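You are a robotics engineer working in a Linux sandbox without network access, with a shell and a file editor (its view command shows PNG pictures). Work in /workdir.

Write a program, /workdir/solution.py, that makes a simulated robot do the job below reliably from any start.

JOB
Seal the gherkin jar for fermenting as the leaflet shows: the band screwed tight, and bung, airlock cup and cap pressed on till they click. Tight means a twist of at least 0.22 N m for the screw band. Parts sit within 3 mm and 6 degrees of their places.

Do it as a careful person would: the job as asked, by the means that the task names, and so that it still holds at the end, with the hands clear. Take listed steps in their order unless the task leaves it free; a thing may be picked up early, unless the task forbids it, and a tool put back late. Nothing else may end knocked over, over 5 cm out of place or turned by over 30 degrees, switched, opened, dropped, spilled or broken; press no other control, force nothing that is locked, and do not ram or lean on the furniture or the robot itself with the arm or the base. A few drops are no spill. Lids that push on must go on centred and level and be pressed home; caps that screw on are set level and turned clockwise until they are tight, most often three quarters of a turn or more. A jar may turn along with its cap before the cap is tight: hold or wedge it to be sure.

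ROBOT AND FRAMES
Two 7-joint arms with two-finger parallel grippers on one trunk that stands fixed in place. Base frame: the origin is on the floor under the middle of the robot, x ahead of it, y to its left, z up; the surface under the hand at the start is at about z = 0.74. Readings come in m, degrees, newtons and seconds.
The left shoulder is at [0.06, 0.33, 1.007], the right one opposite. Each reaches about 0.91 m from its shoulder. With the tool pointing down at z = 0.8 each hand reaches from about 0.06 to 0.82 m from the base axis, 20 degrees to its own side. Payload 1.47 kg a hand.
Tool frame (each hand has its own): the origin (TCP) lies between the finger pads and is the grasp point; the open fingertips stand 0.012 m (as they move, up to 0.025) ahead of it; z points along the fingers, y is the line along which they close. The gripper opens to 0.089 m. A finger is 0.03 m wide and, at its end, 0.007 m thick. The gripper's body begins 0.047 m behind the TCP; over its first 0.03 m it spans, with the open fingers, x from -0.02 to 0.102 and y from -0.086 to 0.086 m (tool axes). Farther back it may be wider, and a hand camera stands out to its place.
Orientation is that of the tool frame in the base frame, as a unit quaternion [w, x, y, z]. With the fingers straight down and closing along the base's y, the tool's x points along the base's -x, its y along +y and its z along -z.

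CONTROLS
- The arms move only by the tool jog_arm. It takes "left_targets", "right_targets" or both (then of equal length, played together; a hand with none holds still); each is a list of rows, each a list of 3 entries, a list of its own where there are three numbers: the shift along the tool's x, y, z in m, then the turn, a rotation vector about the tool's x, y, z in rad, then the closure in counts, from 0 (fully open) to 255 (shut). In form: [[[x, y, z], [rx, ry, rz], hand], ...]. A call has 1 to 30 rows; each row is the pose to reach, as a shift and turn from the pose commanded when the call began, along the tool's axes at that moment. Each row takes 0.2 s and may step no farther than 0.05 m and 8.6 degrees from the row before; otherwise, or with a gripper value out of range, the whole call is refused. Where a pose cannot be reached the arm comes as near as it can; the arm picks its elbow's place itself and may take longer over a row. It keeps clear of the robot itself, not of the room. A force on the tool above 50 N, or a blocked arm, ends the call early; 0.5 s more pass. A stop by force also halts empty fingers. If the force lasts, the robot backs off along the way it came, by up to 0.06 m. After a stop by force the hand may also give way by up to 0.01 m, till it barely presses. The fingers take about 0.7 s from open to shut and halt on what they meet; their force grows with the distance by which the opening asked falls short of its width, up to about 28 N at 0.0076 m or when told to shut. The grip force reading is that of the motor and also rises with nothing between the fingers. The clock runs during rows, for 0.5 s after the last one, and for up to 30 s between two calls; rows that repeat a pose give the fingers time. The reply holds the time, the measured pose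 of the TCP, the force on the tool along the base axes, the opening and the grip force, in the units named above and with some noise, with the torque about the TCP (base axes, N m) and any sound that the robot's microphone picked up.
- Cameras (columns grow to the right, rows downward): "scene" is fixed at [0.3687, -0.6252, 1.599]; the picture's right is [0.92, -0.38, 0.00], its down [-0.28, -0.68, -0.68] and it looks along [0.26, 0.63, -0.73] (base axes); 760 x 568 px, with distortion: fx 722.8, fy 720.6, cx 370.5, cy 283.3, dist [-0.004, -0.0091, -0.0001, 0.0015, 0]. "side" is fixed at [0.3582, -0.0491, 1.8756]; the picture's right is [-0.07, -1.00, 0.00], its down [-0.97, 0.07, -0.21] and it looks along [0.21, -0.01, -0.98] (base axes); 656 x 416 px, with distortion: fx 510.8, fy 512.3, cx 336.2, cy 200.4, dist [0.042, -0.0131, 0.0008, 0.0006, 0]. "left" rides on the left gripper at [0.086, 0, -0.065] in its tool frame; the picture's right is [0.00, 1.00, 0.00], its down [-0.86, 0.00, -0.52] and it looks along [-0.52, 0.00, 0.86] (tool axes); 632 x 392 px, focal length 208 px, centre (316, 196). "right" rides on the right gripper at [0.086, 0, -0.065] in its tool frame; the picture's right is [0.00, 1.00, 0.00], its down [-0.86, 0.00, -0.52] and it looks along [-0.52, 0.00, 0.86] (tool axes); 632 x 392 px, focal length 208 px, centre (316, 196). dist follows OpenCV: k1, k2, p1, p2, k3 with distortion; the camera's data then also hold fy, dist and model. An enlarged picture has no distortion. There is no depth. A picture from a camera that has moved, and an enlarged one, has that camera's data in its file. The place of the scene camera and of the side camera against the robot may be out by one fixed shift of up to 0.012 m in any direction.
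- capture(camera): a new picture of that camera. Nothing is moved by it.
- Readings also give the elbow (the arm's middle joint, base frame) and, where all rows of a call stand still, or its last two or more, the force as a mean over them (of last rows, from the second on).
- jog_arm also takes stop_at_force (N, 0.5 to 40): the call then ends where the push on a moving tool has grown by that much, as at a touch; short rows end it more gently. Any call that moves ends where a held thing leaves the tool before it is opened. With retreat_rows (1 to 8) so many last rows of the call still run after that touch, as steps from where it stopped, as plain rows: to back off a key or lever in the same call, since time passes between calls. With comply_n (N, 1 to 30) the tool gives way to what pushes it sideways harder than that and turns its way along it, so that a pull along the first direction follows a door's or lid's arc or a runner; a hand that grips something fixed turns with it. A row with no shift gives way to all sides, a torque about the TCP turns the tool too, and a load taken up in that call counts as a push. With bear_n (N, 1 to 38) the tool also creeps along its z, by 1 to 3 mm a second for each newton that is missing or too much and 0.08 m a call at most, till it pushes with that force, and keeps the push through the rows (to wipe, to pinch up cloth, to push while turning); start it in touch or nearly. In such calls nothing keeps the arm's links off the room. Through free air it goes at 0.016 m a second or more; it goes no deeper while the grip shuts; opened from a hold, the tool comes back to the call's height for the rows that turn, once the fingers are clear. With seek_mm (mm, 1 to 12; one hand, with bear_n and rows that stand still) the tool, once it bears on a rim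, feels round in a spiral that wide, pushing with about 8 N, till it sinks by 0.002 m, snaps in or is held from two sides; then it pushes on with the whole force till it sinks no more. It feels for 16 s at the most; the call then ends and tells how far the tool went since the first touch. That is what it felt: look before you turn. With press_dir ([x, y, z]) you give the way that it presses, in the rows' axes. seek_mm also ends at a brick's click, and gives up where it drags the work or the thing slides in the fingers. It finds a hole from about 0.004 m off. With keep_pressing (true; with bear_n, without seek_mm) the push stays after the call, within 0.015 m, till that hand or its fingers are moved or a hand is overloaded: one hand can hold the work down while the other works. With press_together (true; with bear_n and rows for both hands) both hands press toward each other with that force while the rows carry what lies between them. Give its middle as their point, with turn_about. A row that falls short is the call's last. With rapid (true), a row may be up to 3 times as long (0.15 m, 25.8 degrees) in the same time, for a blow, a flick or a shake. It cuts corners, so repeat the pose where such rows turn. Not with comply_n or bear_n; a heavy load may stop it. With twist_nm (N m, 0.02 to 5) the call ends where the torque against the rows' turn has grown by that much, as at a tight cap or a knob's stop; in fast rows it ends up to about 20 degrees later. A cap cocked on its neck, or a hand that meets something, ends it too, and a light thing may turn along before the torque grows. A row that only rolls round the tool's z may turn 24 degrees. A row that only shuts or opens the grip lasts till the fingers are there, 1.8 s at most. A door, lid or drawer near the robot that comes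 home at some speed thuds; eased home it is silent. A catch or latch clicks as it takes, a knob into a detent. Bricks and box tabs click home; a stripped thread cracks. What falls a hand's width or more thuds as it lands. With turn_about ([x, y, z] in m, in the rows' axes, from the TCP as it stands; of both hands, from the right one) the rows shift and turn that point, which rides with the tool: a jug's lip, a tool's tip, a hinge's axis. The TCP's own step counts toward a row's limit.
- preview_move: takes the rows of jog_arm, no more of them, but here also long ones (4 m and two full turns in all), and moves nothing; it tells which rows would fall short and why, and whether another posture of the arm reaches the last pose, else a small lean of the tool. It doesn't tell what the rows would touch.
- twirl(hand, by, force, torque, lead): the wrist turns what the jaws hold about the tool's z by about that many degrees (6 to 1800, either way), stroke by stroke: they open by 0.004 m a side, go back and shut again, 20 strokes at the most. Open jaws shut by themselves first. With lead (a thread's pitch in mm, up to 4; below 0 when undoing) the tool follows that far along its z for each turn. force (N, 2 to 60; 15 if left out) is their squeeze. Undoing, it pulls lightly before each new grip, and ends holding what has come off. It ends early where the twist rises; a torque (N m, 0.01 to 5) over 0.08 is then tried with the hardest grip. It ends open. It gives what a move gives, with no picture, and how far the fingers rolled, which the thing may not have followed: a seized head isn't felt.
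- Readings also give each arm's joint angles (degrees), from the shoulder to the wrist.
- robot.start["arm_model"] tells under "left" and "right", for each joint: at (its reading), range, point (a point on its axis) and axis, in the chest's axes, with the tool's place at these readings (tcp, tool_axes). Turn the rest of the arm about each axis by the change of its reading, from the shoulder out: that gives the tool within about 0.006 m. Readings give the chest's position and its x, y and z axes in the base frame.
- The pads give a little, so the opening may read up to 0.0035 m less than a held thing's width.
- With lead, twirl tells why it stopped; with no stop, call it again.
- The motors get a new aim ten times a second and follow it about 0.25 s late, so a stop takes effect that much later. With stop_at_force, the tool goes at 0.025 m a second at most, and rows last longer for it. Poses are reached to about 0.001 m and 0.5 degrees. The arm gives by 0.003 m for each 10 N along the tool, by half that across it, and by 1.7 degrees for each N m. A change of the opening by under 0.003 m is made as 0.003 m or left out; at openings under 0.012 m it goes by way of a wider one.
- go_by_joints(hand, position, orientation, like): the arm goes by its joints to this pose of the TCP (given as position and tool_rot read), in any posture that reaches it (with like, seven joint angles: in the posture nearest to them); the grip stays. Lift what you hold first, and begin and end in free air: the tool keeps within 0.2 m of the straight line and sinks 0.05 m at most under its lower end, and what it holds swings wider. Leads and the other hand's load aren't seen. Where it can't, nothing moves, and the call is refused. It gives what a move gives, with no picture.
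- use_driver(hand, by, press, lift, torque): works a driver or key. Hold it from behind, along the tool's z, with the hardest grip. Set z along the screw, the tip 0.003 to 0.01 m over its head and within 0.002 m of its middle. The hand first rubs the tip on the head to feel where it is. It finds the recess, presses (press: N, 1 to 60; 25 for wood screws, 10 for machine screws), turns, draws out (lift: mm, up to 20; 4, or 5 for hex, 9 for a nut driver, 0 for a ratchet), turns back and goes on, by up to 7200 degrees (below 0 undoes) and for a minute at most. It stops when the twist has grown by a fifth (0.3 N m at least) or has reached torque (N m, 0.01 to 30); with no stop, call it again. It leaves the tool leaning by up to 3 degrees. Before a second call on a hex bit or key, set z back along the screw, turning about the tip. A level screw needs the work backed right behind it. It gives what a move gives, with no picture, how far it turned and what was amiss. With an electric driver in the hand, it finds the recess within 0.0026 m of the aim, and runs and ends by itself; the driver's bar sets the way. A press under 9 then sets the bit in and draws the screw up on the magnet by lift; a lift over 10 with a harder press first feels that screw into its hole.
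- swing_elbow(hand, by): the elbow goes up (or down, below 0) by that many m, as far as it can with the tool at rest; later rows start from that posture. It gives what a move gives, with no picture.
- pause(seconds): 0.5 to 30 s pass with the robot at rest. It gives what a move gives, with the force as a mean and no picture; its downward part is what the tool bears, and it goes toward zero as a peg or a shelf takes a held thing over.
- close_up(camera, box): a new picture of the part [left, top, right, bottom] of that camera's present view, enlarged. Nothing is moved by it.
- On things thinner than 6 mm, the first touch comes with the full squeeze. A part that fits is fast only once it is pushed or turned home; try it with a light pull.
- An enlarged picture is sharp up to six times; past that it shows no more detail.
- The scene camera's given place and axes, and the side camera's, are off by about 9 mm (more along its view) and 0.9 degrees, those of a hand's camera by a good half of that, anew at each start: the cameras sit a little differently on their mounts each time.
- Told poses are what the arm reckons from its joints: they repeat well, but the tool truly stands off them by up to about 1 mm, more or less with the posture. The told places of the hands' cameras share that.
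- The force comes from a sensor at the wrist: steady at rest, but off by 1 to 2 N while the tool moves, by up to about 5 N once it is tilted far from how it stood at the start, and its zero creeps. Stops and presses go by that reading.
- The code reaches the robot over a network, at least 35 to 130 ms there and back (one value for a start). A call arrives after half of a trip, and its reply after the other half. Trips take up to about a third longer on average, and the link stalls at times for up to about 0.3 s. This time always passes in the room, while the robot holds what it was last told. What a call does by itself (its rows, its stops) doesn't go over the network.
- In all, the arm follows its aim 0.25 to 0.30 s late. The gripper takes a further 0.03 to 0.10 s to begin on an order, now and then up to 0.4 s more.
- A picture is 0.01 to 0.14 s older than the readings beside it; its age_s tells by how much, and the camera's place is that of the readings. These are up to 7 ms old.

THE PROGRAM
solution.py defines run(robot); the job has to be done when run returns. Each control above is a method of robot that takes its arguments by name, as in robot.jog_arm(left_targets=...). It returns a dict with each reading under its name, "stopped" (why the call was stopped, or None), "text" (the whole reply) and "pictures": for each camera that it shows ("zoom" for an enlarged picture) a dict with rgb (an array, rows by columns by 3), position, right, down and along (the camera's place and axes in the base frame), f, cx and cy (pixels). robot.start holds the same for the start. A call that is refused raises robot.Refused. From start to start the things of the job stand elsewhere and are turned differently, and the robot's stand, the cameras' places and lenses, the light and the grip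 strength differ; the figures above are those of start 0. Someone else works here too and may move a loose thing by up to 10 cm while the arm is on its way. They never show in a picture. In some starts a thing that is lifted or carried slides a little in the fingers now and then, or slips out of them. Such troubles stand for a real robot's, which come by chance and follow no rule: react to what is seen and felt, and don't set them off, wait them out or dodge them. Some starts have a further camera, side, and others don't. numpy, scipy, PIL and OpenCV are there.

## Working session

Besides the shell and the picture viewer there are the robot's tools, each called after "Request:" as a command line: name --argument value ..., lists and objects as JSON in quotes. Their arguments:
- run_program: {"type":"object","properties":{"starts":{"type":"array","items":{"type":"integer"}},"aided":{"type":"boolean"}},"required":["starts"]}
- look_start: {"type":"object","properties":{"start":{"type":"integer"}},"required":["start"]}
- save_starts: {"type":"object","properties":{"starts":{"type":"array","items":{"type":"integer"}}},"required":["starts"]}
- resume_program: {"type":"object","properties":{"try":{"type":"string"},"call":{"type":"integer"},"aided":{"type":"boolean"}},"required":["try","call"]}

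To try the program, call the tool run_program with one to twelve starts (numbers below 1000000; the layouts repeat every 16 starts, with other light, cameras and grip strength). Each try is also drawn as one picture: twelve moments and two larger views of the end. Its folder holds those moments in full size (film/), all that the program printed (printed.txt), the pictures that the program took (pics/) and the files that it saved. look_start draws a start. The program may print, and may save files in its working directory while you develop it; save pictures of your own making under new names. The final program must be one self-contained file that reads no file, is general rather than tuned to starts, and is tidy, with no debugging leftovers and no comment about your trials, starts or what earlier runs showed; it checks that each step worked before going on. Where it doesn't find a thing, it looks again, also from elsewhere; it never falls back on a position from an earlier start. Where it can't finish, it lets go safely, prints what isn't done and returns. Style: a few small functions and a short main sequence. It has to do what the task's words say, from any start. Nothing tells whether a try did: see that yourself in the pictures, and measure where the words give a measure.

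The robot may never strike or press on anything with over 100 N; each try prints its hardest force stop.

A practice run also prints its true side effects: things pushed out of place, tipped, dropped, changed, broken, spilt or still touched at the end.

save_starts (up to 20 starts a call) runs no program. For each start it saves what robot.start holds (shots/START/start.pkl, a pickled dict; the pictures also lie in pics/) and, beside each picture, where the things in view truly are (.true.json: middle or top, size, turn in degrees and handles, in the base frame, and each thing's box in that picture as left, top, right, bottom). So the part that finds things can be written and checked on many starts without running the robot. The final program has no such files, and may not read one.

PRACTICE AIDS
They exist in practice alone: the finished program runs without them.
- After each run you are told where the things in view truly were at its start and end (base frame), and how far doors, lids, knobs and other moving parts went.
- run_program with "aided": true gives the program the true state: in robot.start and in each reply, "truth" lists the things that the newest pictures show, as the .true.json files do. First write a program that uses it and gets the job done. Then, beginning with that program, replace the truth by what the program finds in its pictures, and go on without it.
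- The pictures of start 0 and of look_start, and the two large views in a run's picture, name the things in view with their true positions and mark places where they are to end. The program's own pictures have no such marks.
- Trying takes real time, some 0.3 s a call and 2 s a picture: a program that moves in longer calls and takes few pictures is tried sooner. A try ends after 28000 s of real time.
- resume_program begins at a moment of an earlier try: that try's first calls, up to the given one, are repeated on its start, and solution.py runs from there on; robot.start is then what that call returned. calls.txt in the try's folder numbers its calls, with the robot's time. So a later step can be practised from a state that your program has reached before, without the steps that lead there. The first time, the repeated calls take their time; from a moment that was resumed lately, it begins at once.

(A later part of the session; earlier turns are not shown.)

```bash
cd /workdir && cat src/e_plan.py src/f_steps.py | head -400
```

```text
# ---------------------------------------------------------------- choosing a grasp

SPARE = 0.011  # how much wider than a part the jaws open for it
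SPINS = [turn(spin * Z) for spin in np.arange(0, 360, 10) * DEG]

# pitch: degrees between the tool and the part's axis. hand: the tool's pose in the part's frame.
Grasp = namedtuple("Grasp", "cost pitch hand width")


@dataclass
class Plan:
    name: str
    arm: Arm
    pitch: int
    width: float  # of the part, between the pads
    hold: np.ndarray  # the part's pose in the tool frame
    take: np.ndarray  # the tool's pose where it takes the part
    put: np.ndarray  # the tool's pose where it leaves it


def pinches(name, width, low, high, aside, from_below):
    """Pitches, depths and poses of the hand with a finger's end or its corner over one of a part's grips."""
    end = shift(Z * low) @ DOWN if from_below else shift(Z * high)
    depths = [depth * MM for depth in (5, 6.5, 8, 9.5, 12, 14, 17, 20, 24, 30, 40) if (depth - 9) * MM < high - low]
    for pitch in range(0, 91 if from_below else 121, 10):
        reaches = {*(np.interp(pitch, [0, 15, 45, 90], [-15.5, -8, most - 9, most]) * MM for most in (4.5, 9)),
                   min(size(name)[0] - 2.5 * MM, 15.5 * MM) - 31 * MM * max(np.cos(pitch * DEG), 0)}
        for reach, depth, camera_side in product(reaches, depths, (0, np.pi) if pitch or aside else (0,)):
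            corner = end @ shift([reach, aside, -depth]) @ DOWN @ turn(pitch * DEG * Y)
            yield pitch, depth, camera_side, corner @ shift([15.5 * MM, 0, -fingertip(width)]) @ turn(camera_side * Z)


def side_grasps(name):
    """Ways to pinch a part across its axis, with enough of it between the pads and room for the hand."""
    for from_below, (width, low, high, aside) in enumerate(np.multiply(GRIPS[name], MM)):
        line, tip = lattice([0], [0], np.arange(low, high, MM / 4)), fingertip(width)
        points = hand_points(width + SPARE)[0]
        for pitch, depth, camera_side, hand in pinches(name, width, low, high, aside, from_below):
            x, _, z = apply(inverse(hand), line).T
            held = (abs(x) < 14.5 * MM) & (z < tip - 1.3 * MM) & (z > tip - 37 * MM)
            if held.sum() >= 14 and part_distance(name, apply(hand, points)).min() > 0.9 * MM:
                unsure = 3 * max(16 - held.sum() / 4, 0) + (abs(x[held].mean()) + depth / 10) / MM
                yield Grasp(unsure + bool(camera_side) * pitch, 180 - pitch if from_below else pitch, hand, width)


def end_grasps(name):
    """Ways to pinch a part by its two ends, for one that has rolled against something."""
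    height = size(name)[1]
    for reach, aside, camera_side in product((7, 3), (0, -7, 7, -12, 12), (0, np.pi)):
        hand = shift(height / 2 * Z) @ turn(90 * DEG * X) @ shift([aside * MM, 0, reach * MM - fingertip(height)])
        yield Grasp(200 + abs(aside), 90, hand @ turn(camera_side * Z), height)


@lru_cache(None)
def grasps(name):
    return [*side_grasps(name), *(end_grasps(name) if name in PARTS else ())]


def room(scene, arm, name, hands, gap, coarse=1):
    """For each pose of the hand, how far it and the forearm stay from everything but the named part."""
    points, margins = hand_points(gap, coarse)
    points = np.array([np.r_[apply(hand, points), arm.forearm(hand)] for hand in hands])
    return (scene.from_all(points, name) - np.r_[margins, FOREARM_RADII]).min(1)


def strain(arm, hand):
    """How awkward a pose is. A tool that points along the forearm flips the wrist, so it had better point outward."""
    ahead, aside, _ = axis(hand) @ arm.facing(origin(hand))[:3, :3]
    stretch = max(norm(arm.wrist(hand) - arm.shoulder), 0.55)
    in_line = max(ahead - 0.65, 0) + 0.15 * max(-arm.sign * aside - 0.4, 0)
    return abs(arm.lean_and_twist(hand)[1]) + 4 * angle(axis(hand), -Z) + 10 * stretch + 10 * in_line


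def approach(scene, arm, name, pose, grasp, gap, margin):
    """The best way round the part's axis to hold it at that pose, or None."""
    hands = [hand for hand in (pose @ spin @ grasp for spin in SPINS)
             if axis(hand @ CAMERA_MOUNT)[2] < -0.3 and abs(hand[2, 1]) < 0.8 and hand[1, 3] * arm.sign > -0.25
             and abs(arm.lean_and_twist(hand)[1]) < 140 * DEG and arm.spans(backed(hand))]
    if not hands:
        return None
    hands = np.array(hands)[room(scene, arm, name, hands, gap, coarse=5) > margin]
    points = hand_points(gap, 5)[0]
    costs = [strain(arm, hand) - 200 * min(scene.from_things(apply(hand, points), name).min(), 0.02) for hand in hands]
    for hand in hands[np.argsort(costs)]:
        way = [hand, *arm.route([hand, backed(hand), scene.aloft(arm, hand)], step=0.02)]
        if arm.spans(way[-1]) and all(room(scene, arm, name, [step], gap)[0] > margin for step in way):
            return hand
    return None


def ways_to_hold(scene, name, pose, arms, pitches, spare=SPARE):
    """Plans, the easiest first, to take a part at a pose with a pitch within a range, best near its first value."""
    def effort(choice):
        grasp, arm = choice
        failed = 100 * max(scene.tries[name, arm, grasp.pitch] - 1, 0)
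        return grasp.cost + 3 * max(abs(grasp.pitch - tilt(pose)) - 35, 0) + abs(grasp.pitch - pitches[0]) + failed

    usable = [grasp for grasp in grasps(name) if abs(grasp.pitch - tilt(pose)) < (95 if name == "jar" else 65)
              and min(pitches) <= grasp.pitch <= max(pitches)]
    for grasp, arm in sorted(product(usable, arms), key=effort):
        hand = approach(scene, arm, name, pose, grasp.hand, grasp.width + spare, 1.4 * MM)
        if hand is not None:
            yield Plan(name, arm, grasp.pitch, grasp.width, inverse(grasp.hand), hand, hand)


def in_reach(scene, plan):
    arm = plan.arm
    scene.use(arm)
    return arm.can_move(scene.aloft(arm, plan.take), plan.take, arm.leaned(raised(plan.put, HOVER)), plan.put)


def plan_move(scene, name, goals, pitches, drop=0):
    """Find an arm and a grasp that take a part from where it lies to one of the goals, or None."""
    if not goals:
        return None
    for plan in ways_to_hold(scene, name, scene.poses[name], scene.arms_for(origin(goals[0])), pitches):
        for goal in goals:
            put = approach(scene, plan.arm, name, raised(goal, drop), inverse(plan.hold), plan.width, 0.5 * MM)
            if put is not None and in_reach(scene, replace(plan, put=put)):
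                scene.tries[name, plan.arm, plan.pitch] += 1
                return replace(plan, put=raised(put, -drop))
    return None


def plan_fitting(scene, name):
    return plan_move(scene, name, [scene.seat(name)], (0, KINDS[name].lean), KINDS[name].drop * MM)


def free_spots(scene, name):
    """A few level places with room around them, near to both arms."""
    spots = lattice(0.55 + span(0.1, 0.01), span(0.3, 0.01), [0])
    edge = scene.from_board(spots)
    spots[:, 2] = np.where(edge < 0, BOARD, TABLE)
    free = np.minimum(scene.from_things(spots + 0.01 * Z, name) - 0.015, abs(edge)) - extent(name)
    from_jar = norm((spots - origin(scene.poses["jar"]))[:, :2])
    far = scene.from_shoulders(spots)[1]
    costs = np.maximum(far, 0.6) - 2 * np.minimum(free, 0.03) - 2 * np.minimum(from_jar, 0.17)
    chosen = []
    for k in np.argsort(costs):
        if free[k] > 0.003 and all(norm(spots[k] - spot) > 0.07 for spot in chosen):
            chosen.append(spots[k])
    return chosen[:3]


def tipped(pose):
    """Whether a part is rather upright (0), on its side (90) or upside down (180)."""
    return 90 * round(tilt(pose) / 90)


def resting_tips(scene, name):
    """The ways to set a part down, the best first."""
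    return [90] if name == "cup" else sorted({0, tipped(scene.poses[name])})


def resting_poses(scene, name, tip):
    """Poses of a part on free spots, tipped away from the robot by that many degrees."""
    radius, height = size(name)
    rest = shift((radius if tip == 90 else height / 2) * Z) @ turn(tip * DEG * Y) @ shift(-height / 2 * Z)
    bearings = (0, 45, -45, 90, -90) if tip == 90 else (0,)
    return [shift(spot) @ turn(bearing * DEG * Z) @ rest for spot in free_spots(scene, name) for bearing in bearings]


def plan_staging(scene, name):
    """A plan that takes a part to a free spot, or None."""
    for tip in resting_tips(scene, name):
        if plan := plan_move(scene, name, resting_poses(scene, name, tip), (tip, tip - 70, tip + 70)):
            return plan
    return None


def meeting(scene, first, second):
    """The two plans, changed so that the hands meet in front of the robot, or None."""
    giver, taker, back = first.arm, second.arm, shift(-0.07 * Z)
    points, boxes = hand_points(second.width + SPARE)[0], [*hand_boxes(first.width), *hand_boxes(first.width + SPARE)]
    pairings = [pairing for pairing in (second.hold @ spin @ inverse(first.hold) for spin in SPINS)
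                if all(box_distance(apply(inverse(pairing), points), *box).min() > 2.5 * MM for box in boxes)]
    for x, lean, bearing, roll in product((0.44, 0.39), (90, 60), (90, 65), (60, 0)) if pairings else ():
        hand = (shift([x, 0, TABLE + 0.125]) @ turn(-taker.sign * bearing * DEG * Z) @ DOWN
                @ turn(lean * DEG * Y) @ turn(-taker.sign * roll * DEG * Z))
        offers = [offer for offer in hand @ pairings
                  if axis(offer)[2] < 0.1 and axis(offer)[0] > -0.2 and offer[0, 0] > -0.1]
        for offer in sorted(offers, key=lambda offer: -offer[:3, 0] @ [1, 0, 0.4]):
            plans = replace(first, put=offer), replace(second, take=hand)
            rooms = [room(scene, arm, first.name, [pose, pose @ back], 0.08, 2)
                     for arm, pose in ((giver, offer), (taker, hand))]
            if np.min(rooms) > 0.01 and all(in_reach(scene, plan) for plan in plans):
                return plans
    return None


def plan_passing(scene, name):
    """Plans for one hand to take a part from below and for the other to take it over and fit it, or None."""
    kind, pose = KINDS[name], scene.poses[name]
    for giver, taker in permutations(scene.arms_for(origin(pose))):
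        fittings = ways_to_hold(scene, name, raised(scene.seat(name), (kind.drop + 1) * MM), [taker], (0, kind.lean), 0)
        seconds = list(islice(fittings, 12))
        for first in islice(ways_to_hold(scene, name, pose, [giver], (180, 90)), 20 * bool(seconds)):
            for second in seconds:
                if plans := meeting(scene, first, second):
                    scene.tries.update((name, plan.arm, plan.pitch) for plan in plans)
                    return plans
    return None


# ---------------------------------------------------------------- taking and leaving a part

Vantage = namedtuple("Vantage", "hand worth direction")


def vantage_points(scene, arm, name, pose):
    """Two poses near the hand's present one that show a part well, and from well apart."""
    def merit(pair):
        a, b = pair
        return a.worth * b.worth * min(angle(a.direction, b.direction), 30 * DEG)

    hand, gap, spots = arm.pose, round(float(arm.gap), 3), []
    level = turn(np.arctan2(hand[1, 1], hand[0, 1]) * Z)
    for step in apply(level, lattice(span(0.09, 0.045), span(0.09, 0.045), [0])):
        spot = arm.leaned(shift(step) @ hand)
        if not step.any() or room(scene, arm, None, arm.path(hand, spot, 0.03), gap, 2).min() > 4 * MM:
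            view = arm.view(spot)
            edges = apply(pose, outline(name, apply(inverse(pose), origin(view.pose)), 4 * MM)[0])
            worth = min(view.shows(edges).mean(), 0.95) ** 2 * (1 - 1.5 * norm(step))
            spots.append(Vantage(spot, worth, unit(origin(view.pose) - middle(name, pose))))
    pairs = sorted(combinations(spots, 2), key=merit, reverse=True)[:12]
    return next(([a.hand, b.hand] for a, b in pairs if arm.can_move(a.hand, hand, b.hand)), [hand])


def close_views(scene, arm, name, pose):
    hand, views = arm.pose, []
    for spot in vantage_points(scene, arm, name, pose):
        arm.move(hand, spot)
        views.append(arm.look(middle(name, pose), extent(name) + 0.01))
    arm.move(hand)
    return views


def sight(scene, arm, name, pose, level=False, loose=False):
    """Measure a part from close by."""
    views = close_views(scene, arm, name, pose)
    fit = fit_near(scene.group(name), views, pose, level)
    if loose:
        fit = right_way_round(name, views, fit)
    if fit.share < LIKELY:
        raise Trouble(f"the {name} isn't where it should be")
    return fit


def close_on(plan):
    if plan.arm.touch(plan.take) and norm(origin(plan.arm.pose) - origin(plan.take)) > 1.5 * MM:
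        raise Trouble(f"the fingers met something on their way to the {plan.name}")
    plan.arm.grip(plan.width - KINDS[plan.name].squeeze * MM)


def grasp(scene, plan):
    """Look at the part from close by, and close the fingers on it."""
    name, arm, pose = plan.name, plan.arm, plan.take @ plan.hold
    scene.use(arm)
    arm.grip(plan.width + SPARE)
    arm.move(scene.aloft(arm, plan.take), backed(plan.take))
    seen = scene.poses[name] = sight(scene, arm, name, pose, level=tilt(pose) < 2, loose=True).pose
    tip = swing(axis(pose), axis(seen))
    if norm(tip) > 12 * DEG:
        raise Trouble(f"the {name} lies otherwise than it seemed")
    plan.take = shift(middle(name, seen) - middle(name, pose)) @ turn(tip, middle(name, pose)) @ plan.take
    arm.settle(backed(plan.take, 0.03))
    close_on(plan)


def check_hold(plan):
    """Measure how the part sits in the fingers."""
    name, arm = plan.name, plan.arm
    if not arm.is_holding():
        raise Trouble(f"the {name} isn't in the fingers")
    view = arm.look(middle(name, arm.pose @ plan.hold), extent(name) + 0.012).from_hand()
    if name == "bung":  # It is squashed, so its size doesn't tell how far from the camera it is.
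        across = unit(np.cross(middle(name, plan.hold) - origin(view.pose), Y))
        free = np.r_[across, 0, 0, 0][None]
        fit = fit_part([name], [view], [plan.hold], np.outer(span(0.006, MM), across), free=free)
    else:
        tips = lattice(span(4 * DEG * (name == "bell"), 4 * DEG), span(20 * DEG, 4 * DEG), [0])
        poses = [turn(tip, 0.02 * Z) @ plan.hold for tip in tips]
        free = np.eye(6) if name in ("seal", "bell") else np.eye(6)[[0, 1, 2, 4]]
        fit = fit_part([name], [view], poses, lattice(span(0.008, MM), [0], span(0.008, MM)), free=free)
    if fit.share < LIKELY:
        raise Trouble(f"the {name} has shifted too far in the fingers")
    plan.hold, arm.load = fit.pose, [bounds(name, fit.pose)]


def take(scene, plan):
    grasp(scene, plan)
    scene.carried = plan
    plan.arm.move(backed(plan.arm.pose, 0.035), step=0.01)
    check_hold(plan)


def carry(scene, plan, goal):
    """Take the held part to a pose of the tool, no higher over things than it has to be."""
    arm = plan.arm
    if arm.is_twisted():
        arm.move(scene.aloft(arm, arm.pose, over=0.15))
        arm.home()
    way, levels = arm.path(arm.pose, goal, 0.02), np.arange(0.78, 1.2, 0.01)
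    corners, floors = lattice(*np.linspace(*bounds(plan.name, plan.hold), 4).T), []
    for pose in way:
        hands = [raised(pose, level - pose[2, 3]) for level in levels]
        load = np.array([apply(hand, corners) for hand in hands])
        free = np.minimum(room(scene, arm, plan.name, hands, plan.width, 3), scene.from_all(load, plan.name).min(1))
        floors.append(levels[free < 0.02].max(initial=0.78) + 0.01)
    heights = ndimage.maximum_filter1d([arm.pose[2, 3], *floors], 3)
    arm.move(*(arm.leaned(raised(pose, height - pose[2, 3])) for pose, height in zip([arm.pose, *way], heights)), goal)


def aim(plan, goal):
    """The tool's pose nearest to the planned one that has the held part at the goal."""
    hand = turn(swing(axis(plan.put @ plan.hold), axis(goal))) @ plan.put
    return shift(origin(goal) - origin(hand @ plan.hold)) @ hand


def let_go(scene, plan):
    name, arm, hand = plan.name, plan.arm, plan.arm.pose
    if name == "bell":  # Barely open jaws guide it as it slides down.
        arm.grip(plan.width + 0.8 * MM)
    arm.grip(plan.width + (2.5 if name == "weight" else 8) * MM)
    scene.poses[name], scene.carried, arm.load = hand @ plan.hold, None, ()
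    arm.move(backed(hand), step=0.01)


def set_down(scene, plan, goal, doubt=0):
    """Carry the held part to a pose on the table and leave it there. It may hang higher or lower by `doubt`."""
    arm = plan.arm
    carry(scene, plan, raised(aim(plan, goal), 0.03 + doubt))
    with suppress(Trouble):
        check_hold(plan)
    hand = aim(plan, goal)
    arm.move(raised(hand, 0.025 + doubt))
    arm.touch(raised(hand, -0.004 - doubt), step=MM)
    let_go(scene, plan)
    arm.move(scene.aloft(arm, hand))


def pass_over(scene, first, second):
    """Take a part with one hand and give it to the other."""
    giver, taker, back = first.arm, second.arm, shift(-0.07 * Z)
    take(scene, first)
    carry(scene, first, first.put)
    check_hold(first)
    giver.settle(aim(first, second.take @ second.hold))
    taker.grip(second.width + SPARE)
    taker.move(raised(second.take @ back, 0.15), second.take @ back)
    try:
        taker.settle(second.take @ shift(-0.03 * Z))
        close_on(second)
    except Trouble:
        taker.move(second.take @ back)
        raise
    giver.grip(first.width + SPARE)
    scene.carried, giver.load = second, ()
    giver.move(giver.pose @ back, raised(giver.pose @ back, 0.15), step=0.02)
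    scene.park(giver)
    check_hold(second)


# ---------------------------------------------------------------- bringing things within reach

def jar_stands(scene):
    return tilt(scene.poses["jar"]) < 6 and scene.from_board(origin(scene.poses["jar"])) < -0.02


def jar_is_handy(scene):
    near, far = scene.from_shoulders(origin(scene.poses["jar"]))
    return jar_stands(scene) and near < 0.647 and far < 0.85


def jar_spots(scene, hemmed):
    """Places on the board that are handy for the jar, best first, and how far it has to be lifted on the way."""
    start = origin(scene.poses["jar"]) * [1, 1, 0] + BOARD * Z
    spots = apply(scene.board, lattice(span(0.075, 0.005), span(0.24, 0.005), [0]))
    near, far = scene.from_shoulders(spots)
    free = scene.from_things(np.linspace(start, spots, 25) + 0.008 * Z, "jar") - size("jar")[0]
    blocked = free.min(0) < np.minimum(free[0] - MM, 0.005)
    crowding = 0
    for name in scene.poses.keys() - scene.stack:
        point = middle(name, scene.poses[name])
        wanted = 0.3 if name == hemmed else np.interp(scene.from_shoulders(point)[0], [0.55, 0.75], [0.1, 0.17])
        crowding += np.maximum(wanted - norm(spots - point), 0)
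    costs = 0.3 * norm(spots - start) + np.maximum(far - 0.65, 0) + 2 * crowding + 0.15 * blocked
    good = (near < 0.641) & (far < 0.83) & (free[-1] > 0.008)
    return [(spots[k], 0.055 if blocked[k] else 0.004) for k in np.argsort(costs) if good[k]]


def move_jar(scene, hemmed=None):
    """Stand the jar within reach of both hands, out of the way of the loose parts and far from one that it hems in."""
    jar, sag = scene.poses["jar"], 0.006
    sunk = BOARD - jar[2, 3] + size("jar")[0] * norm(axis(jar)[:2])
    laden = any(scene.is_over_jar(name, scene.poses[name]) for name in scene.poses.keys() - scene.stack)
    for spot, lift in jar_spots(scene, hemmed)[:60:10]:
        if laden or jar_is_handy(scene) and norm(spot - origin(jar)) < 0.015:
            break
        if plan := plan_move(scene, "jar", [shift(spot)], (80, 90) if "cup" in scene.stack else (0, 60)):
```

```bash
cd /workdir && for s in 3017 3022 3029; do echo "#### $s"; cat runs/073_start$s/printed.txt | tail -20; wc -l runs/073_start$s/out.txt; done
```

```text
#### 3017
214 runs/073_start3017/out.txt
#### 3022
106 runs/073_start3022/out.txt
#### 3029
135 runs/073_start3029/out.txt
```

```bash
cd /workdir && cat dev/dbg.py; for s in 3022; do echo "#### $s"; cut -c1-260 runs/073_start$s/out.txt | tail -75; done; ls runs/073_start3022
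```

```text
# ---- development only
import pickle,time,traceback
np.set_printoptions(precision=4,suppress=True,linewidth=170)
_out=open('out.txt','w');_print=print
def print(*a): _print(*a,file=_out,flush=True)
LOG=[];TAG=['']
NAMES={'gherkin jar':'jar','pickle weight':'weight','rubber jar seal':'seal','holed jar lid':'lid','screw band':'band','rubber bung':'bung','airlock cup':'cup','airlock bell':'bell','airlock cap':'cap'}
_pic=Arm.picture;_read=Arm.read
def _picture(s,box=None):
    v=_pic(s,box);v.n=len(LOG);LOG.append(dict(tag=TAG[0],side=s.side,pic=dict(rgb=v.rgb.astype(np.uint8),f=v.f,cx=v.centre[0]+.5,cy=v.centre[1]+.5),hand=v.hand,mount=s.mount,gap=v.gap,load=v.load));return v
def _rd(s,r): _read(s,r);s.reply=r
Arm.picture=_picture;Arm.read=_rd
def say(s,tag=''):
    print(f"{s.reply['t']:.0f}",tag,s.side[0],(origin(s.pose)*1e3).round(1),'F',np.round(s.reply[s.side+'_wrist_force'],1),'T',s.torque.round(3),'gap',s.gap,s.reply[s.side+'_gripper_force'],[l.split('; the commanded')[0].replace('the force on the tool changed by as much as was asked','touch') for l in s.text.split('\n') if not l.startswith(('left_','right_','chest','t:')) and 'joints allow' not in l])
def truth(robot):
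    T={}
    for c in ('side','scene'):
        try: t=robot.capture(camera=c).get('truth') or []
        except robot.Refused: continue
        T.update({NAMES[x['name']]:x for x in t if x['name'] in NAMES})
    return T
def tsay(robot,*names):
    T=truth(robot);print('   TRUE',[(n,T[n]['centre'],T[n]['yaw'],T[n]['tilt']) for n in names if n in T])
_fp=fit_part
def fit_part(names,views,poses,shifts,**k):
    name=names[0]
    import inspect as I
    t=time.process_time();f=_fp(names,views,poses,shifts,**k);who=I.stack()[1].function;who=I.stack()[2].function if who=='fit_near' else {'inspect':'rough'}.get(who,who)
    FITS.append(dict(name=names,who=who,views=[v.n for v in views],own=bool(np.allclose(views[0].hand,np.eye(4))),poses=poses,shifts=shifts,k=k,pose=f.pose,share=f.share))
    for v in views*(who!='right_way_round'): LOG[v.n]['tag']=f'{who[:7]} {name} {f.share:.2f}';LOG[v.n]['fit']=(names,v.hand@inverse(v.hand)@f.pose if not FITS[-1]['own'] else LOG[v.n]['hand']@f.pose)
    if who in('rough','right_way_round'): return f
    p0=poses[len(poses)//2];print(f'  #{views[0].n}',who,name,(middle(name,f.pose)*1e3).round(1),'d',((middle(name,f.pose)-middle(name,p0))*1e3).round(1),f'tilt {angle(axis(f.pose),Z)/DEG:.1f} da {angle(axis(f.pose),axis(p0))/DEG:.1f} sh {f.share:.2f} {time.process_time()-t:.1f}s');return f
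FITS=[]
_pm=plan_move;_pp=plan_passing
def pd(p): return p and f"{p.arm.side} pitch {180-angle(axis(p.hold),Z)/DEG:.0f} w {p.width*1e3:.0f} hold {(origin(p.hold)*1e3).round(1)} to {origin(p.put@p.hold).round(2)} lean/twist {[(round(norm(l)/DEG),round(w/DEG)) for l,w,_ in map(p.arm.lean_and_twist,(p.take,p.put))]}"
def plan_move(scene,name,goals,*a,**k):
    t=time.process_time();p=_pm(scene,name,goals,*a,**k);print('PLAN',name,a,pd(p),f'{time.process_time()-t:.1f}s');return p
def plan_passing(scene,name):
    t=time.process_time();p=_pp(scene,name);print('PASS',name,p and '\n     '.join(map(pd,p)),f'{time.process_time()-t:.1f}s');return p
def state(S): return dict(board=S.board,leaflet=S.leaflet,poses=dict(S.poses),stack=list(S.stack),mounts=[a.mount for a in S.arms],t=max(a.reply['t'] for a in S.arms))
STATES=[]
def restore(robot,run,i=-1):
    S=Scene(robot);d=pickle.load(open(f'/workdir/runs/{run}/fits.pkl','rb'))[1][i];S.board,S.leaflet,S.poses,S.stack=d['board'],d['leaflet'],d['poses'],d['stack']
    for a,m in zip(S.arms,d['mounts']): a.mount=m
    return S
_grip=Arm.grip
def _g(s,gap):
    _grip(s,gap)
    if s.gap>gap+.002 and gap!=.05: say(s,'grip')
Arm.grip=_g
def cnt(gap): return int(round((89.8-gap)/.355))
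_run=run
def run(robot):
    try: _run(robot)
    except Exception: print(traceback.format_exc()[-700:]);_print(traceback.format_exc()[-150:])
    finally: pickle.dump(LOG,open('log.pkl','wb'));pickle.dump((FITS,STATES),open('fits.pkl','wb'))
_jog=Arm.jog
def _j(s,poses,**o):
    _jog(s,poses,**o)
    if s.stopped or 'heard' in s.text or o.get('bear_n',0)>1:
        import inspect as I
        say(s,I.stack()[1].function+'<'+I.stack()[2].function+f' left {(s.pose[2,3]-poses[-1][2,3])*1e3:.1f}')
Arm.jog=_j
_ti=tighten
def tighten(arm):
    g=arm.grip;arm.grip=lambda gap:(gap and say(arm,'tight'),_grip(arm,gap));r=_ti(arm);del arm.grip;return r
_fo=fit_on
def fit_on(S,n):
    STATES.append(state(S));print('==',n,'state',len(STATES)-1,'t',STATES[-1]['t'])
    try: _fo(S,n)
    finally:
        if S.arms[0].robot.start.get('truth') is not None: tsay(S.arms[0].robot,n,'jar')
_rw=right_way_round
def right_way_round(n,V,f):
    g=_rw(n,V,f)
    if g is not f: print('  flipped',n,round(f.score),round(g.score),f'{g.share:.2f}')
    return g

_rd2=Arm.read
def _rd3(s,r):
    _rd2(s,r);j=np.array(r[s.side+'_joint angles']);e=r[s.side+'_elbow'];odd=(abs(j[4])>100,abs(j[0])>140 or abs(j[2])>150,e[2]<1.03)
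    if odd!=getattr(s,'odd',(False,)*3): print(f"  POSTURE {r['t']:.0f}",s.side[0],j.round().astype(int),e[2],origin(s.pose).round(2))
    s.odd=odd
    if 'leant' in s.text: print('LEANT',r['t'],re.findall('.*leant.*',s.text))
Arm.read=_rd3
_sb=slide_bell
def slide_bell(arm,top,way): print('  SLIDE',(way*1e3).round(1));_sb(arm,top,way)
#### 3022
  POSTURE 289 l [  5 -13   0 133   7  20 -10] 1.3041 [0.59 0.28 1.05]
296 move<carry left -73.3 l [434.2 299.  820. ] F [-0.5 -0.1  0.1] T [ 0.02 -0.06  0.  ] gap 0.0045 0.1 ['stopped in row 16 (left hand): the held thing left the tool']
   TRUE [('seal', [0.384, 0.32, 0.745], 14.0, 0), ('jar', [0.628, -0.034, 0.829], -13.0, 0)]
seal: the left arm was stopped in row 16 (left hand): the held thing left the tool; the commanded pose is now the measured one
  #51 sightings jar [628.9 -34.  830.4] d [0.9 1.1 1.4] tilt 0.5 da 0.5 sh 0.63 0.8s
  #53 sightings seal [600.4 254.1 752. ] d [ 6.4 -3.6 -7.9] tilt 10.8 da 10.1 sh 0.09 1.0s
  POSTURE 343 l [  -4 -102   24  166   26   75    0] 0.995 [0.26 0.23 1.06]
  #61 inspect seal [385.7 319.5 744.5] d [-0. -0.  0.] tilt 0.5 da 0.0 sh 0.83 0.8s
== seal state 2 t 342.8
PLAN seal ((0, 40), 0.0045000000000000005) left pitch 40 w 10 hold [-16.7  21.2  28.8] to [ 0.63 -0.03  0.9 ] lean/twist [(40, -2), (40, 1)] 0.3s
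  POSTURE 352 l [-100  -24  128  107   43   22  -29] 1.262 [ 0.63 -0.01  1.01]
  #63 sight jar [628.1 -35.  830.1] d [-0.4 -0.6  1.1] tilt 0.0 da 0.0 sh 0.64 0.3s
   TRUE [('seal', [0.384, 0.32, 0.745], 14.0, 0), ('jar', [0.628, -0.034, 0.829], -13.0, 0)]
seal: the left arm fell short
  #65 sightings jar [629.  -34.  830.2] d [0.9 1.1 1.2] tilt 0.4 da 0.4 sh 0.62 0.6s
  POSTURE 384 l [-14 -96 -18 168  -5  69 -20] 1.0279 [0.27 0.41 1.06]
  #67 sightings seal [385.8 319.4 745.2] d [ 0.  -0.1  0.7] tilt 0.9 da 0.9 sh 0.81 1.0s
== seal state 3 t 386.0
PLAN seal ((0, 40), 0.0045000000000000005) left pitch 40 w 10 hold [-16.7  21.2  28.8] to [ 0.63 -0.03  0.9 ] lean/twist [(39, -2), (40, 1)] 0.6s
  POSTURE 393 l [-106  -21  135  108   36   19  -24] 1.2671 [ 0.63 -0.01  1.  ]
  #69 sight jar [628.1 -35.2 829.5] d [-0.6 -0.9  0.5] tilt 0.0 da 0.0 sh 0.65 0.3s
  POSTURE 407 l [-146   77  138  174  -67   48   40] 1.1121 [0.38 0.34 0.96]
   TRUE [('seal', [0.384, 0.32, 0.745], 14.0, 0), ('jar', [0.628, -0.034, 0.829], -13.0, 0)]
seal: the left arm fell short
  POSTURE 414 l [-130   53  139  126  -32   98   17] 1.2149 [0.35 0.43 1.08]
  #71 sightings jar [629.  -34.1 830.5] d [0.9 1.1 1.5] tilt 0.4 da 0.4 sh 0.63 0.6s
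  POSTURE 432 l [   0 -102   23  166   22   74    4] 0.9961 [0.26 0.24 1.06]
  #73 sightings seal [385.7 319.5 744.7] d [-0.   0.1 -0.5] tilt 0.7 da 0.2 sh 0.82 0.8s
== seal state 4 t 431.5
PLAN seal ((0, 40), 0.0045000000000000005) left pitch 40 w 10 hold [-16.7  21.2  28.8] to [ 0.63 -0.03  0.9 ] lean/twist [(40, -2), (40, 1)] 0.4s
  POSTURE 437 l [-106  -21  135  108   36   19  -24] 1.2669 [ 0.63 -0.01  1.  ]
  #75 sight jar [628.2 -35.  829.8] d [-0.4 -0.5  0.8] tilt 0.0 da 0.0 sh 0.63 0.4s
  POSTURE 453 l [-170   61  155  180  -42   23   23] 1.1891 [0.38 0.34 0.94]
   TRUE [('seal', [0.384, 0.32, 0.745], 14.0, 0), ('jar', [0.628, -0.034, 0.829], -13.0, 0)]
seal: the left arm fell short
  POSTURE 460 l [-139   48  142  127  -27   94   12] 1.234 [0.35 0.43 1.08]
  #77 sightings jar [628.9 -33.8 830.2] d [0.8 1.2 1.2] tilt 0.4 da 0.4 sh 0.61 0.7s
  POSTURE 476 l [-14 -96 -17 168  -5  70 -20] 1.0279 [0.27 0.41 1.06]
  #79 sightings seal [385.7 319.3 745.3] d [-0.  -0.2  0.6] tilt 1.1 da 0.6 sh 0.80 0.7s
== seal state 5 t 477.6
PLAN seal ((0, 40), 0.0045000000000000005) left pitch 40 w 10 hold [-16.7  21.2  28.8] to [ 0.63 -0.03  0.9 ] lean/twist [(39, -2), (40, 1)] 0.4s
  POSTURE 483 l [-106  -22  134  108   37   20  -25] 1.2661 [ 0.63 -0.01  1.  ]
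  #81 sight jar [628.1 -35.  829.9] d [-0.5 -0.8  0.9] tilt 0.0 da 0.0 sh 0.64 0.3s
   TRUE [('seal', [0.384, 0.32, 0.745], 14.0, 0), ('jar', [0.628, -0.034, 0.829], -13.0, 0)]
seal: the left arm fell short
  #83 sightings jar [628.9 -34.  830.8] d [0.8 1.1 1.8] tilt 0.5 da 0.5 sh 0.61 0.6s
  POSTURE 520 l [   0 -101   23  166   22   74    4] 0.998 [0.26 0.24 1.06]
  #85 sightings seal [385.8 319.2 744.2] d [ 0.2 -0.2 -1.1] tilt 0.5 da 1.3 sh 0.82 0.9s
== seal state 6 t 519.7
PLAN seal ((0, 40), 0.0045000000000000005) left pitch 40 w 10 hold [-16.7  21.2  28.8] to [ 0.63 -0.03  0.9 ] lean/twist [(40, -2), (40, 1)] 0.3s
  POSTURE 526 l [-106  -21  135  108   36   20  -24] 1.2668 [ 0.63 -0.01  1.01]
  #87 sight jar [628.  -34.9 829.5] d [-0.5 -0.5  0.5] tilt 0.0 da 0.0 sh 0.62 0.3s
   TRUE [('seal', [0.384, 0.32, 0.745], 14.0, 0), ('jar', [0.628, -0.034, 0.829], -13.0, 0)]
seal: the left arm fell short
  #89 sightings jar [629.  -34.  830.3] d [1.  0.9 1.3] tilt 0.4 da 0.4 sh 0.63 0.6s
  POSTURE 563 l [   0 -101   23  166   22   74    4] 0.998 [0.26 0.24 1.06]
  #91 sightings seal [385.8 319.3 743.8] d [-0.   0.2 -0.3] tilt 0.6 da 0.2 sh 0.82 1.0s
== seal state 7 t 563.3
PLAN seal ((0, 40), 0.0045000000000000005) left pitch 40 w 10 hold [-16.7  21.2  28.8] to [ 0.63 -0.03  0.9 ] lean/twist [(40, -2), (40, 1)] 0.3s
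  POSTURE 569 l [-106  -21  135  108   36   19  -24] 1.2672 [ 0.63 -0.01  1.  ]
  #93 sight jar [628.  -35.  829.5] d [-0.6 -0.6  0.5] tilt 0.0 da 0.0 sh 0.61 0.3s
   TRUE [('seal', [0.384, 0.32, 0.745], 14.0, 0), ('jar', [0.628, -0.034, 0.829], -13.0, 0)]
seal: the left arm fell short
  #95 sightings jar [629.  -33.9 829.8] d [1.  1.2 0.8] tilt 0.4 da 0.4 sh 0.62 0.5s
  POSTURE 600 l [-14 -96 -17 168  -5  70 -20] 1.028 [0.27 0.41 1.06]
  #97 sightings seal [385.8 319.4 744.5] d [0.  0.  0.7] tilt 0.4 da 0.2 sh 0.82 0.9s
== seal state 8 t 601.9
PLAN seal ((0, 40), 0.0045000000000000005) left pitch 40 w 10 hold [-16.7  21.2  28.8] to [ 0.63 -0.03  0.9 ] lean/twist [(40, -2), (40, 1)] 0.5s
  POSTURE 608 l [-106  -21  135  107   36   20  -24] 1.2669 [ 0.63 -0.02  1.01]
  #99 sight jar [628.3 -35.  829.7] d [-0.3 -0.8  0.7] tilt 0.0 da 0.0 sh 0.63 0.3s
  POSTURE 621 l [-171   61  155  180  -41   22   22] 1.191 [0.38 0.34 0.94]
   TRUE [('seal', [0.384, 0.32, 0.745], 14.0, 0), ('jar', [0.628, -0.034, 0.829], -13.0, 0)]
seal: the left arm fell short
  POSTURE 630 l [-139   48  143  127  -27   94   11] 1.235 [0.35 0.43 1.08]
Stopped: the seal could not be fitted. Not fitted: seal, lid, band, bung, cup, bell, cap.
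calls.txt
film
film.png
fits.pkl
log.pkl
out.txt
pics
printed.txt
solution.py
```

```bash
cd /workdir && cut -c1-260 runs/073_start3022/out.txt | sed -n 20,33p; for s in 3017 3029; do echo "#### $s"; awk '/^==/{part=$2} part=="seal"' runs/073_start$s/out.txt | cut -c1-260 | head -22; done
```

```text
  #42 check_hold weight [ 0.3 -0.1 30.6] d [ 0.3 -0.1 -0.3] tilt 179.3 da 0.7 sh 0.92 0.3s
  #43 check_hold weight [ 0.3 -0.1 30.7] d [0.1 0.  0.1] tilt 178.6 da 0.7 sh 0.93 0.3s
238 touch<lower_in left 3.6 r [629.7 -34.3 920.8] F [ 0.5  0.3 -0.1] T [-0.04  0.06  0.01] gap 0.0141 17.8 ['stopped in row 29 (right hand): touch']
  #44 sight weight [629.9 -34.5 890.6] d [1.  0.2 1.1] tilt 0.7 da 0.7 sh 0.95 0.8s
   TRUE [('weight', [0.629, -0.033, 0.889], 143.0, 0), ('jar', [0.628, -0.034, 0.829], -13.0, 0)]
== seal state 1 t 251.6
PLAN seal ((0, 40), 0.0045000000000000005) left pitch 40 w 10 hold [-16.7  21.2  28.8] to [ 0.63 -0.03  0.9 ] lean/twist [(39, -5), (40, 1)] 0.6s
  #46 sight jar [628.  -35.  829.9] d [-0.9 -0.3  0.9] tilt 0.0 da 0.0 sh 0.65 0.4s
  POSTURE 272 l [  18   18   -6  123  133   -1 -131] 1.269 [0.59 0.28 0.83]
  #48 sight seal [594.  257.7 759.9] d [-0.8  0.1  0.8] tilt 1.0 da 0.0 sh 0.96 0.4s
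285 grip l [592.2 279.3 788. ] F [-0.2  0.2  0. ] T [-0.02 -0.02 -0.02] gap 0.0075 13.5 []
  #50 check_hold seal [-14.4  21.9  24.8] d [-0.9  0.7 -0.1] tilt 140.9 da 1.7 sh 0.99 0.3s
  POSTURE 289 l [  5 -13   0 133   7  20 -10] 1.3041 [0.59 0.28 1.05]
296 move<carry left -73.3 l [434.2 299.  820. ] F [-0.5 -0.1  0.1] T [ 0.02 -0.06  0.  ] gap 0.0045 0.1 ['stopped in row 16 (left hand): the held thing left the tool']
#### 3017
== seal state 3 t 720.1
PLAN seal ((0, 40), 0.0045000000000000005) right pitch 40 w 10 hold [-16.7  21.2  28.8] to [ 0.64 -0.1   0.9 ] lean/twist [(40, -1), (40, -3)] 0.8s
  #119 sight jar [ 644.9 -101.9  829. ] d [0.1 0.1 0. ] tilt 0.0 da 0.0 sh 0.66 0.3s
  #121 sight seal [491.9 171.1 745.2] d [-0.6  0.3  0.1] tilt 0.3 da 0.0 sh 0.95 0.4s
753 grip r [473.2 180.  773.5] F [-0.1  0.1  0.1] T [ 0.01 -0.04  0.  ] gap 0.0084 10.7 []
  #123 check_hold seal [-14.4  22.   24.9] d [-0.9  0.8 -0. ] tilt 139.9 da 0.5 sh 0.99 0.3s
761 move<carry left 110.7 r [ 350.7 -429.5 1080.7] F [-0.1 -0.3  0.4] T [ 0.05 -0.03  0.  ] gap 0.0036 0.2 ['heard: thud', 'stopped in row 1 (right hand): the held thing left the tool']
   TRUE [('seal', [0.076, -0.092, 0.145], 14.0, 0), ('jar', [0.644, -0.102, 0.829], 158.0, 0)]
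seal: the right arm was stopped in row 1 (right hand): the held thing left the tool; the commanded pose is now the measured one
  #124 sightings jar [ 646.  -101.7  829.6] d [1.1 0.2 0.6] tilt 0.4 da 0.4 sh 0.70 0.5s
  #126 sightings seal [497.8 177.2 750.5] d [5.8 6.1 5.4] tilt 5.1 da 5.4 sh 0.11 0.9s
  #134 inspect seal [556.7 274.6 739.7] d [ 0.7 -2.  -7.5] tilt 74.9 da 0.1 sh 0.39 0.7s
  #136 inspect seal [543.5 481.3 744.7] d [-0.9 -3.5  1.1] tilt 75.2 da 0.2 sh 0.13 0.8s
  #138 inspect seal [800.  298.9 757.6] d [  5.3  -4.8 -14.2] tilt 102.4 da 2.7 sh 0.45 0.9s
  #140 inspect seal [795.6  47.2 738.1] d [ 1.1  4.  -4.6] tilt 104.0 da 0.2 sh 0.47 0.9s
  #142 inspect seal [ 643.6 -103.7  898.7] d [-1.1 -1.1  4.6] tilt 173.8 da 7.6 sh 0.62 1.1s
  #144 sightings seal [486.8 176.1 747.4] d [-5.2  4.9  2.3] tilt 7.7 da 7.5 sh 0.11 0.9s
  #152 inspect seal [597.8 277.6 739. ] d [  5.1  -4.4 -10.3] tilt 90.8 da 3.6 sh 0.42 0.9s
  flipped seal 11 30 0.45
  #154 inspect seal [543.6 485.2 736.5] d [-3.8 -5.5 -8.5] tilt 76.7 da 3.6 sh 0.14 0.8s
  #156 inspect seal [793.8  24.2 745. ] d [ 0.1 -0.2 -0.6] tilt 76.0 da 0.0 sh 0.46 0.8s
  #158 inspect seal [801.7 301.6 746.9] d [ 1.1 -1.6 -4. ] tilt 105.3 da 0.0 sh 0.31 0.8s
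#### 3029
== seal state 1 t 248.2
PLAN seal ((0, 40), 0.0045000000000000005) right pitch 40 w 10 hold [-16.7  21.2  28.8] to [ 0.6  -0.07  0.9 ] lean/twist [(40, -2), (40, 2)] 1.5s
  #46 sight jar [597.5 -68.5 829.5] d [-0.4 -0.2  0.5] tilt 0.0 da 0.0 sh 0.68 0.3s
  #48 sight seal [508.8  52.1 758.8] d [-2.5  2.6 -1.3] tilt 0.4 da 0.0 sh 0.95 0.4s
280 grip r [491.2  64.7 786.4] F [0.7 0.2 1.3] T [-0.11  0.19  0.02] gap 0.0081 11.8 []
  #50 check_hold seal [-14.4  21.8  24.4] d [-0.9  0.6 -0.5] tilt 140.1 da 0.5 sh 0.98 0.3s
294 move<carry left 23.5 r [553.3 -95.  980.3] F [0.7 0.6 1.2] T [-0.13  0.19 -0.02] gap 0.0032 0.1 ['heard: thud', 'stopped in row 1 (right hand): the held thing left the tool']
   TRUE [('seal', [0.281, -0.097, 0.766], 133.0, 88), ('jar', [0.597, -0.069, 0.829], 48.0, 0)]
seal: the right arm was stopped in row 1 (right hand): the held thing left the tool; the commanded pose is now the measured one
  #51 sightings jar [598.5 -67.8 830. ] d [1.  0.7 1. ] tilt 0.5 da 0.5 sh 0.73 0.7s
  #53 sightings seal [506.2  46.6 766.4] d [-2.6 -5.4  7.6] tilt 12.8 da 12.5 sh 0.01 0.9s
  #61 inspect seal [ 848.2 -653.1  744.2] d [ 0.  -0.  -0.1] tilt 106.6 da 0.0 sh 0.27 0.7s
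  #63 inspect seal [550.  230.8 777.3] d [ 3.3 -5.8  0.9] tilt 71.4 da 3.1 sh 0.33 0.8s
  #65 inspect seal [494.1 420.  730.7] d [ -4.1  -5.9 -14.4] tilt 98.5 da 4.2 sh 0.41 0.6s
  #67 inspect seal [740.7   4.1 769.2] d [-0.9  1.1  3.3] tilt 75.2 da 0.1 sh 0.43 0.7s
  #69 inspect seal [597.5 -68.  894.2] d [ 0.2  1.  -0.3] tilt 170.8 da 5.0 sh 0.57 1.1s
  #71 sightings seal [504.2  45.4 767. ] d [-4.6 -6.6  8.2] tilt 12.0 da 11.6 sh 0.01 0.8s
  #79 inspect seal [ 822.9 -623.3  762.4] d [-0.3 -1.6  0.9] tilt 76.0 da 0.3 sh 0.35 0.6s
  #81 inspect seal [545.6 228.9 761.7] d [-1.  -0.9 -4.6] tilt 93.8 da 3.8 sh 0.38 0.7s
  flipped seal -10 9 0.42
  #83 inspect seal [496.2 427.2 737.7] d [ 1.3  0.7 -7.4] tilt 77.2 da 2.0 sh 0.29 0.8s
  #85 inspect seal [741.6  20.8 734.1] d [-6.2 -5.4 -9. ] tilt 77.7 da 2.2 sh 0.37 0.8s
```

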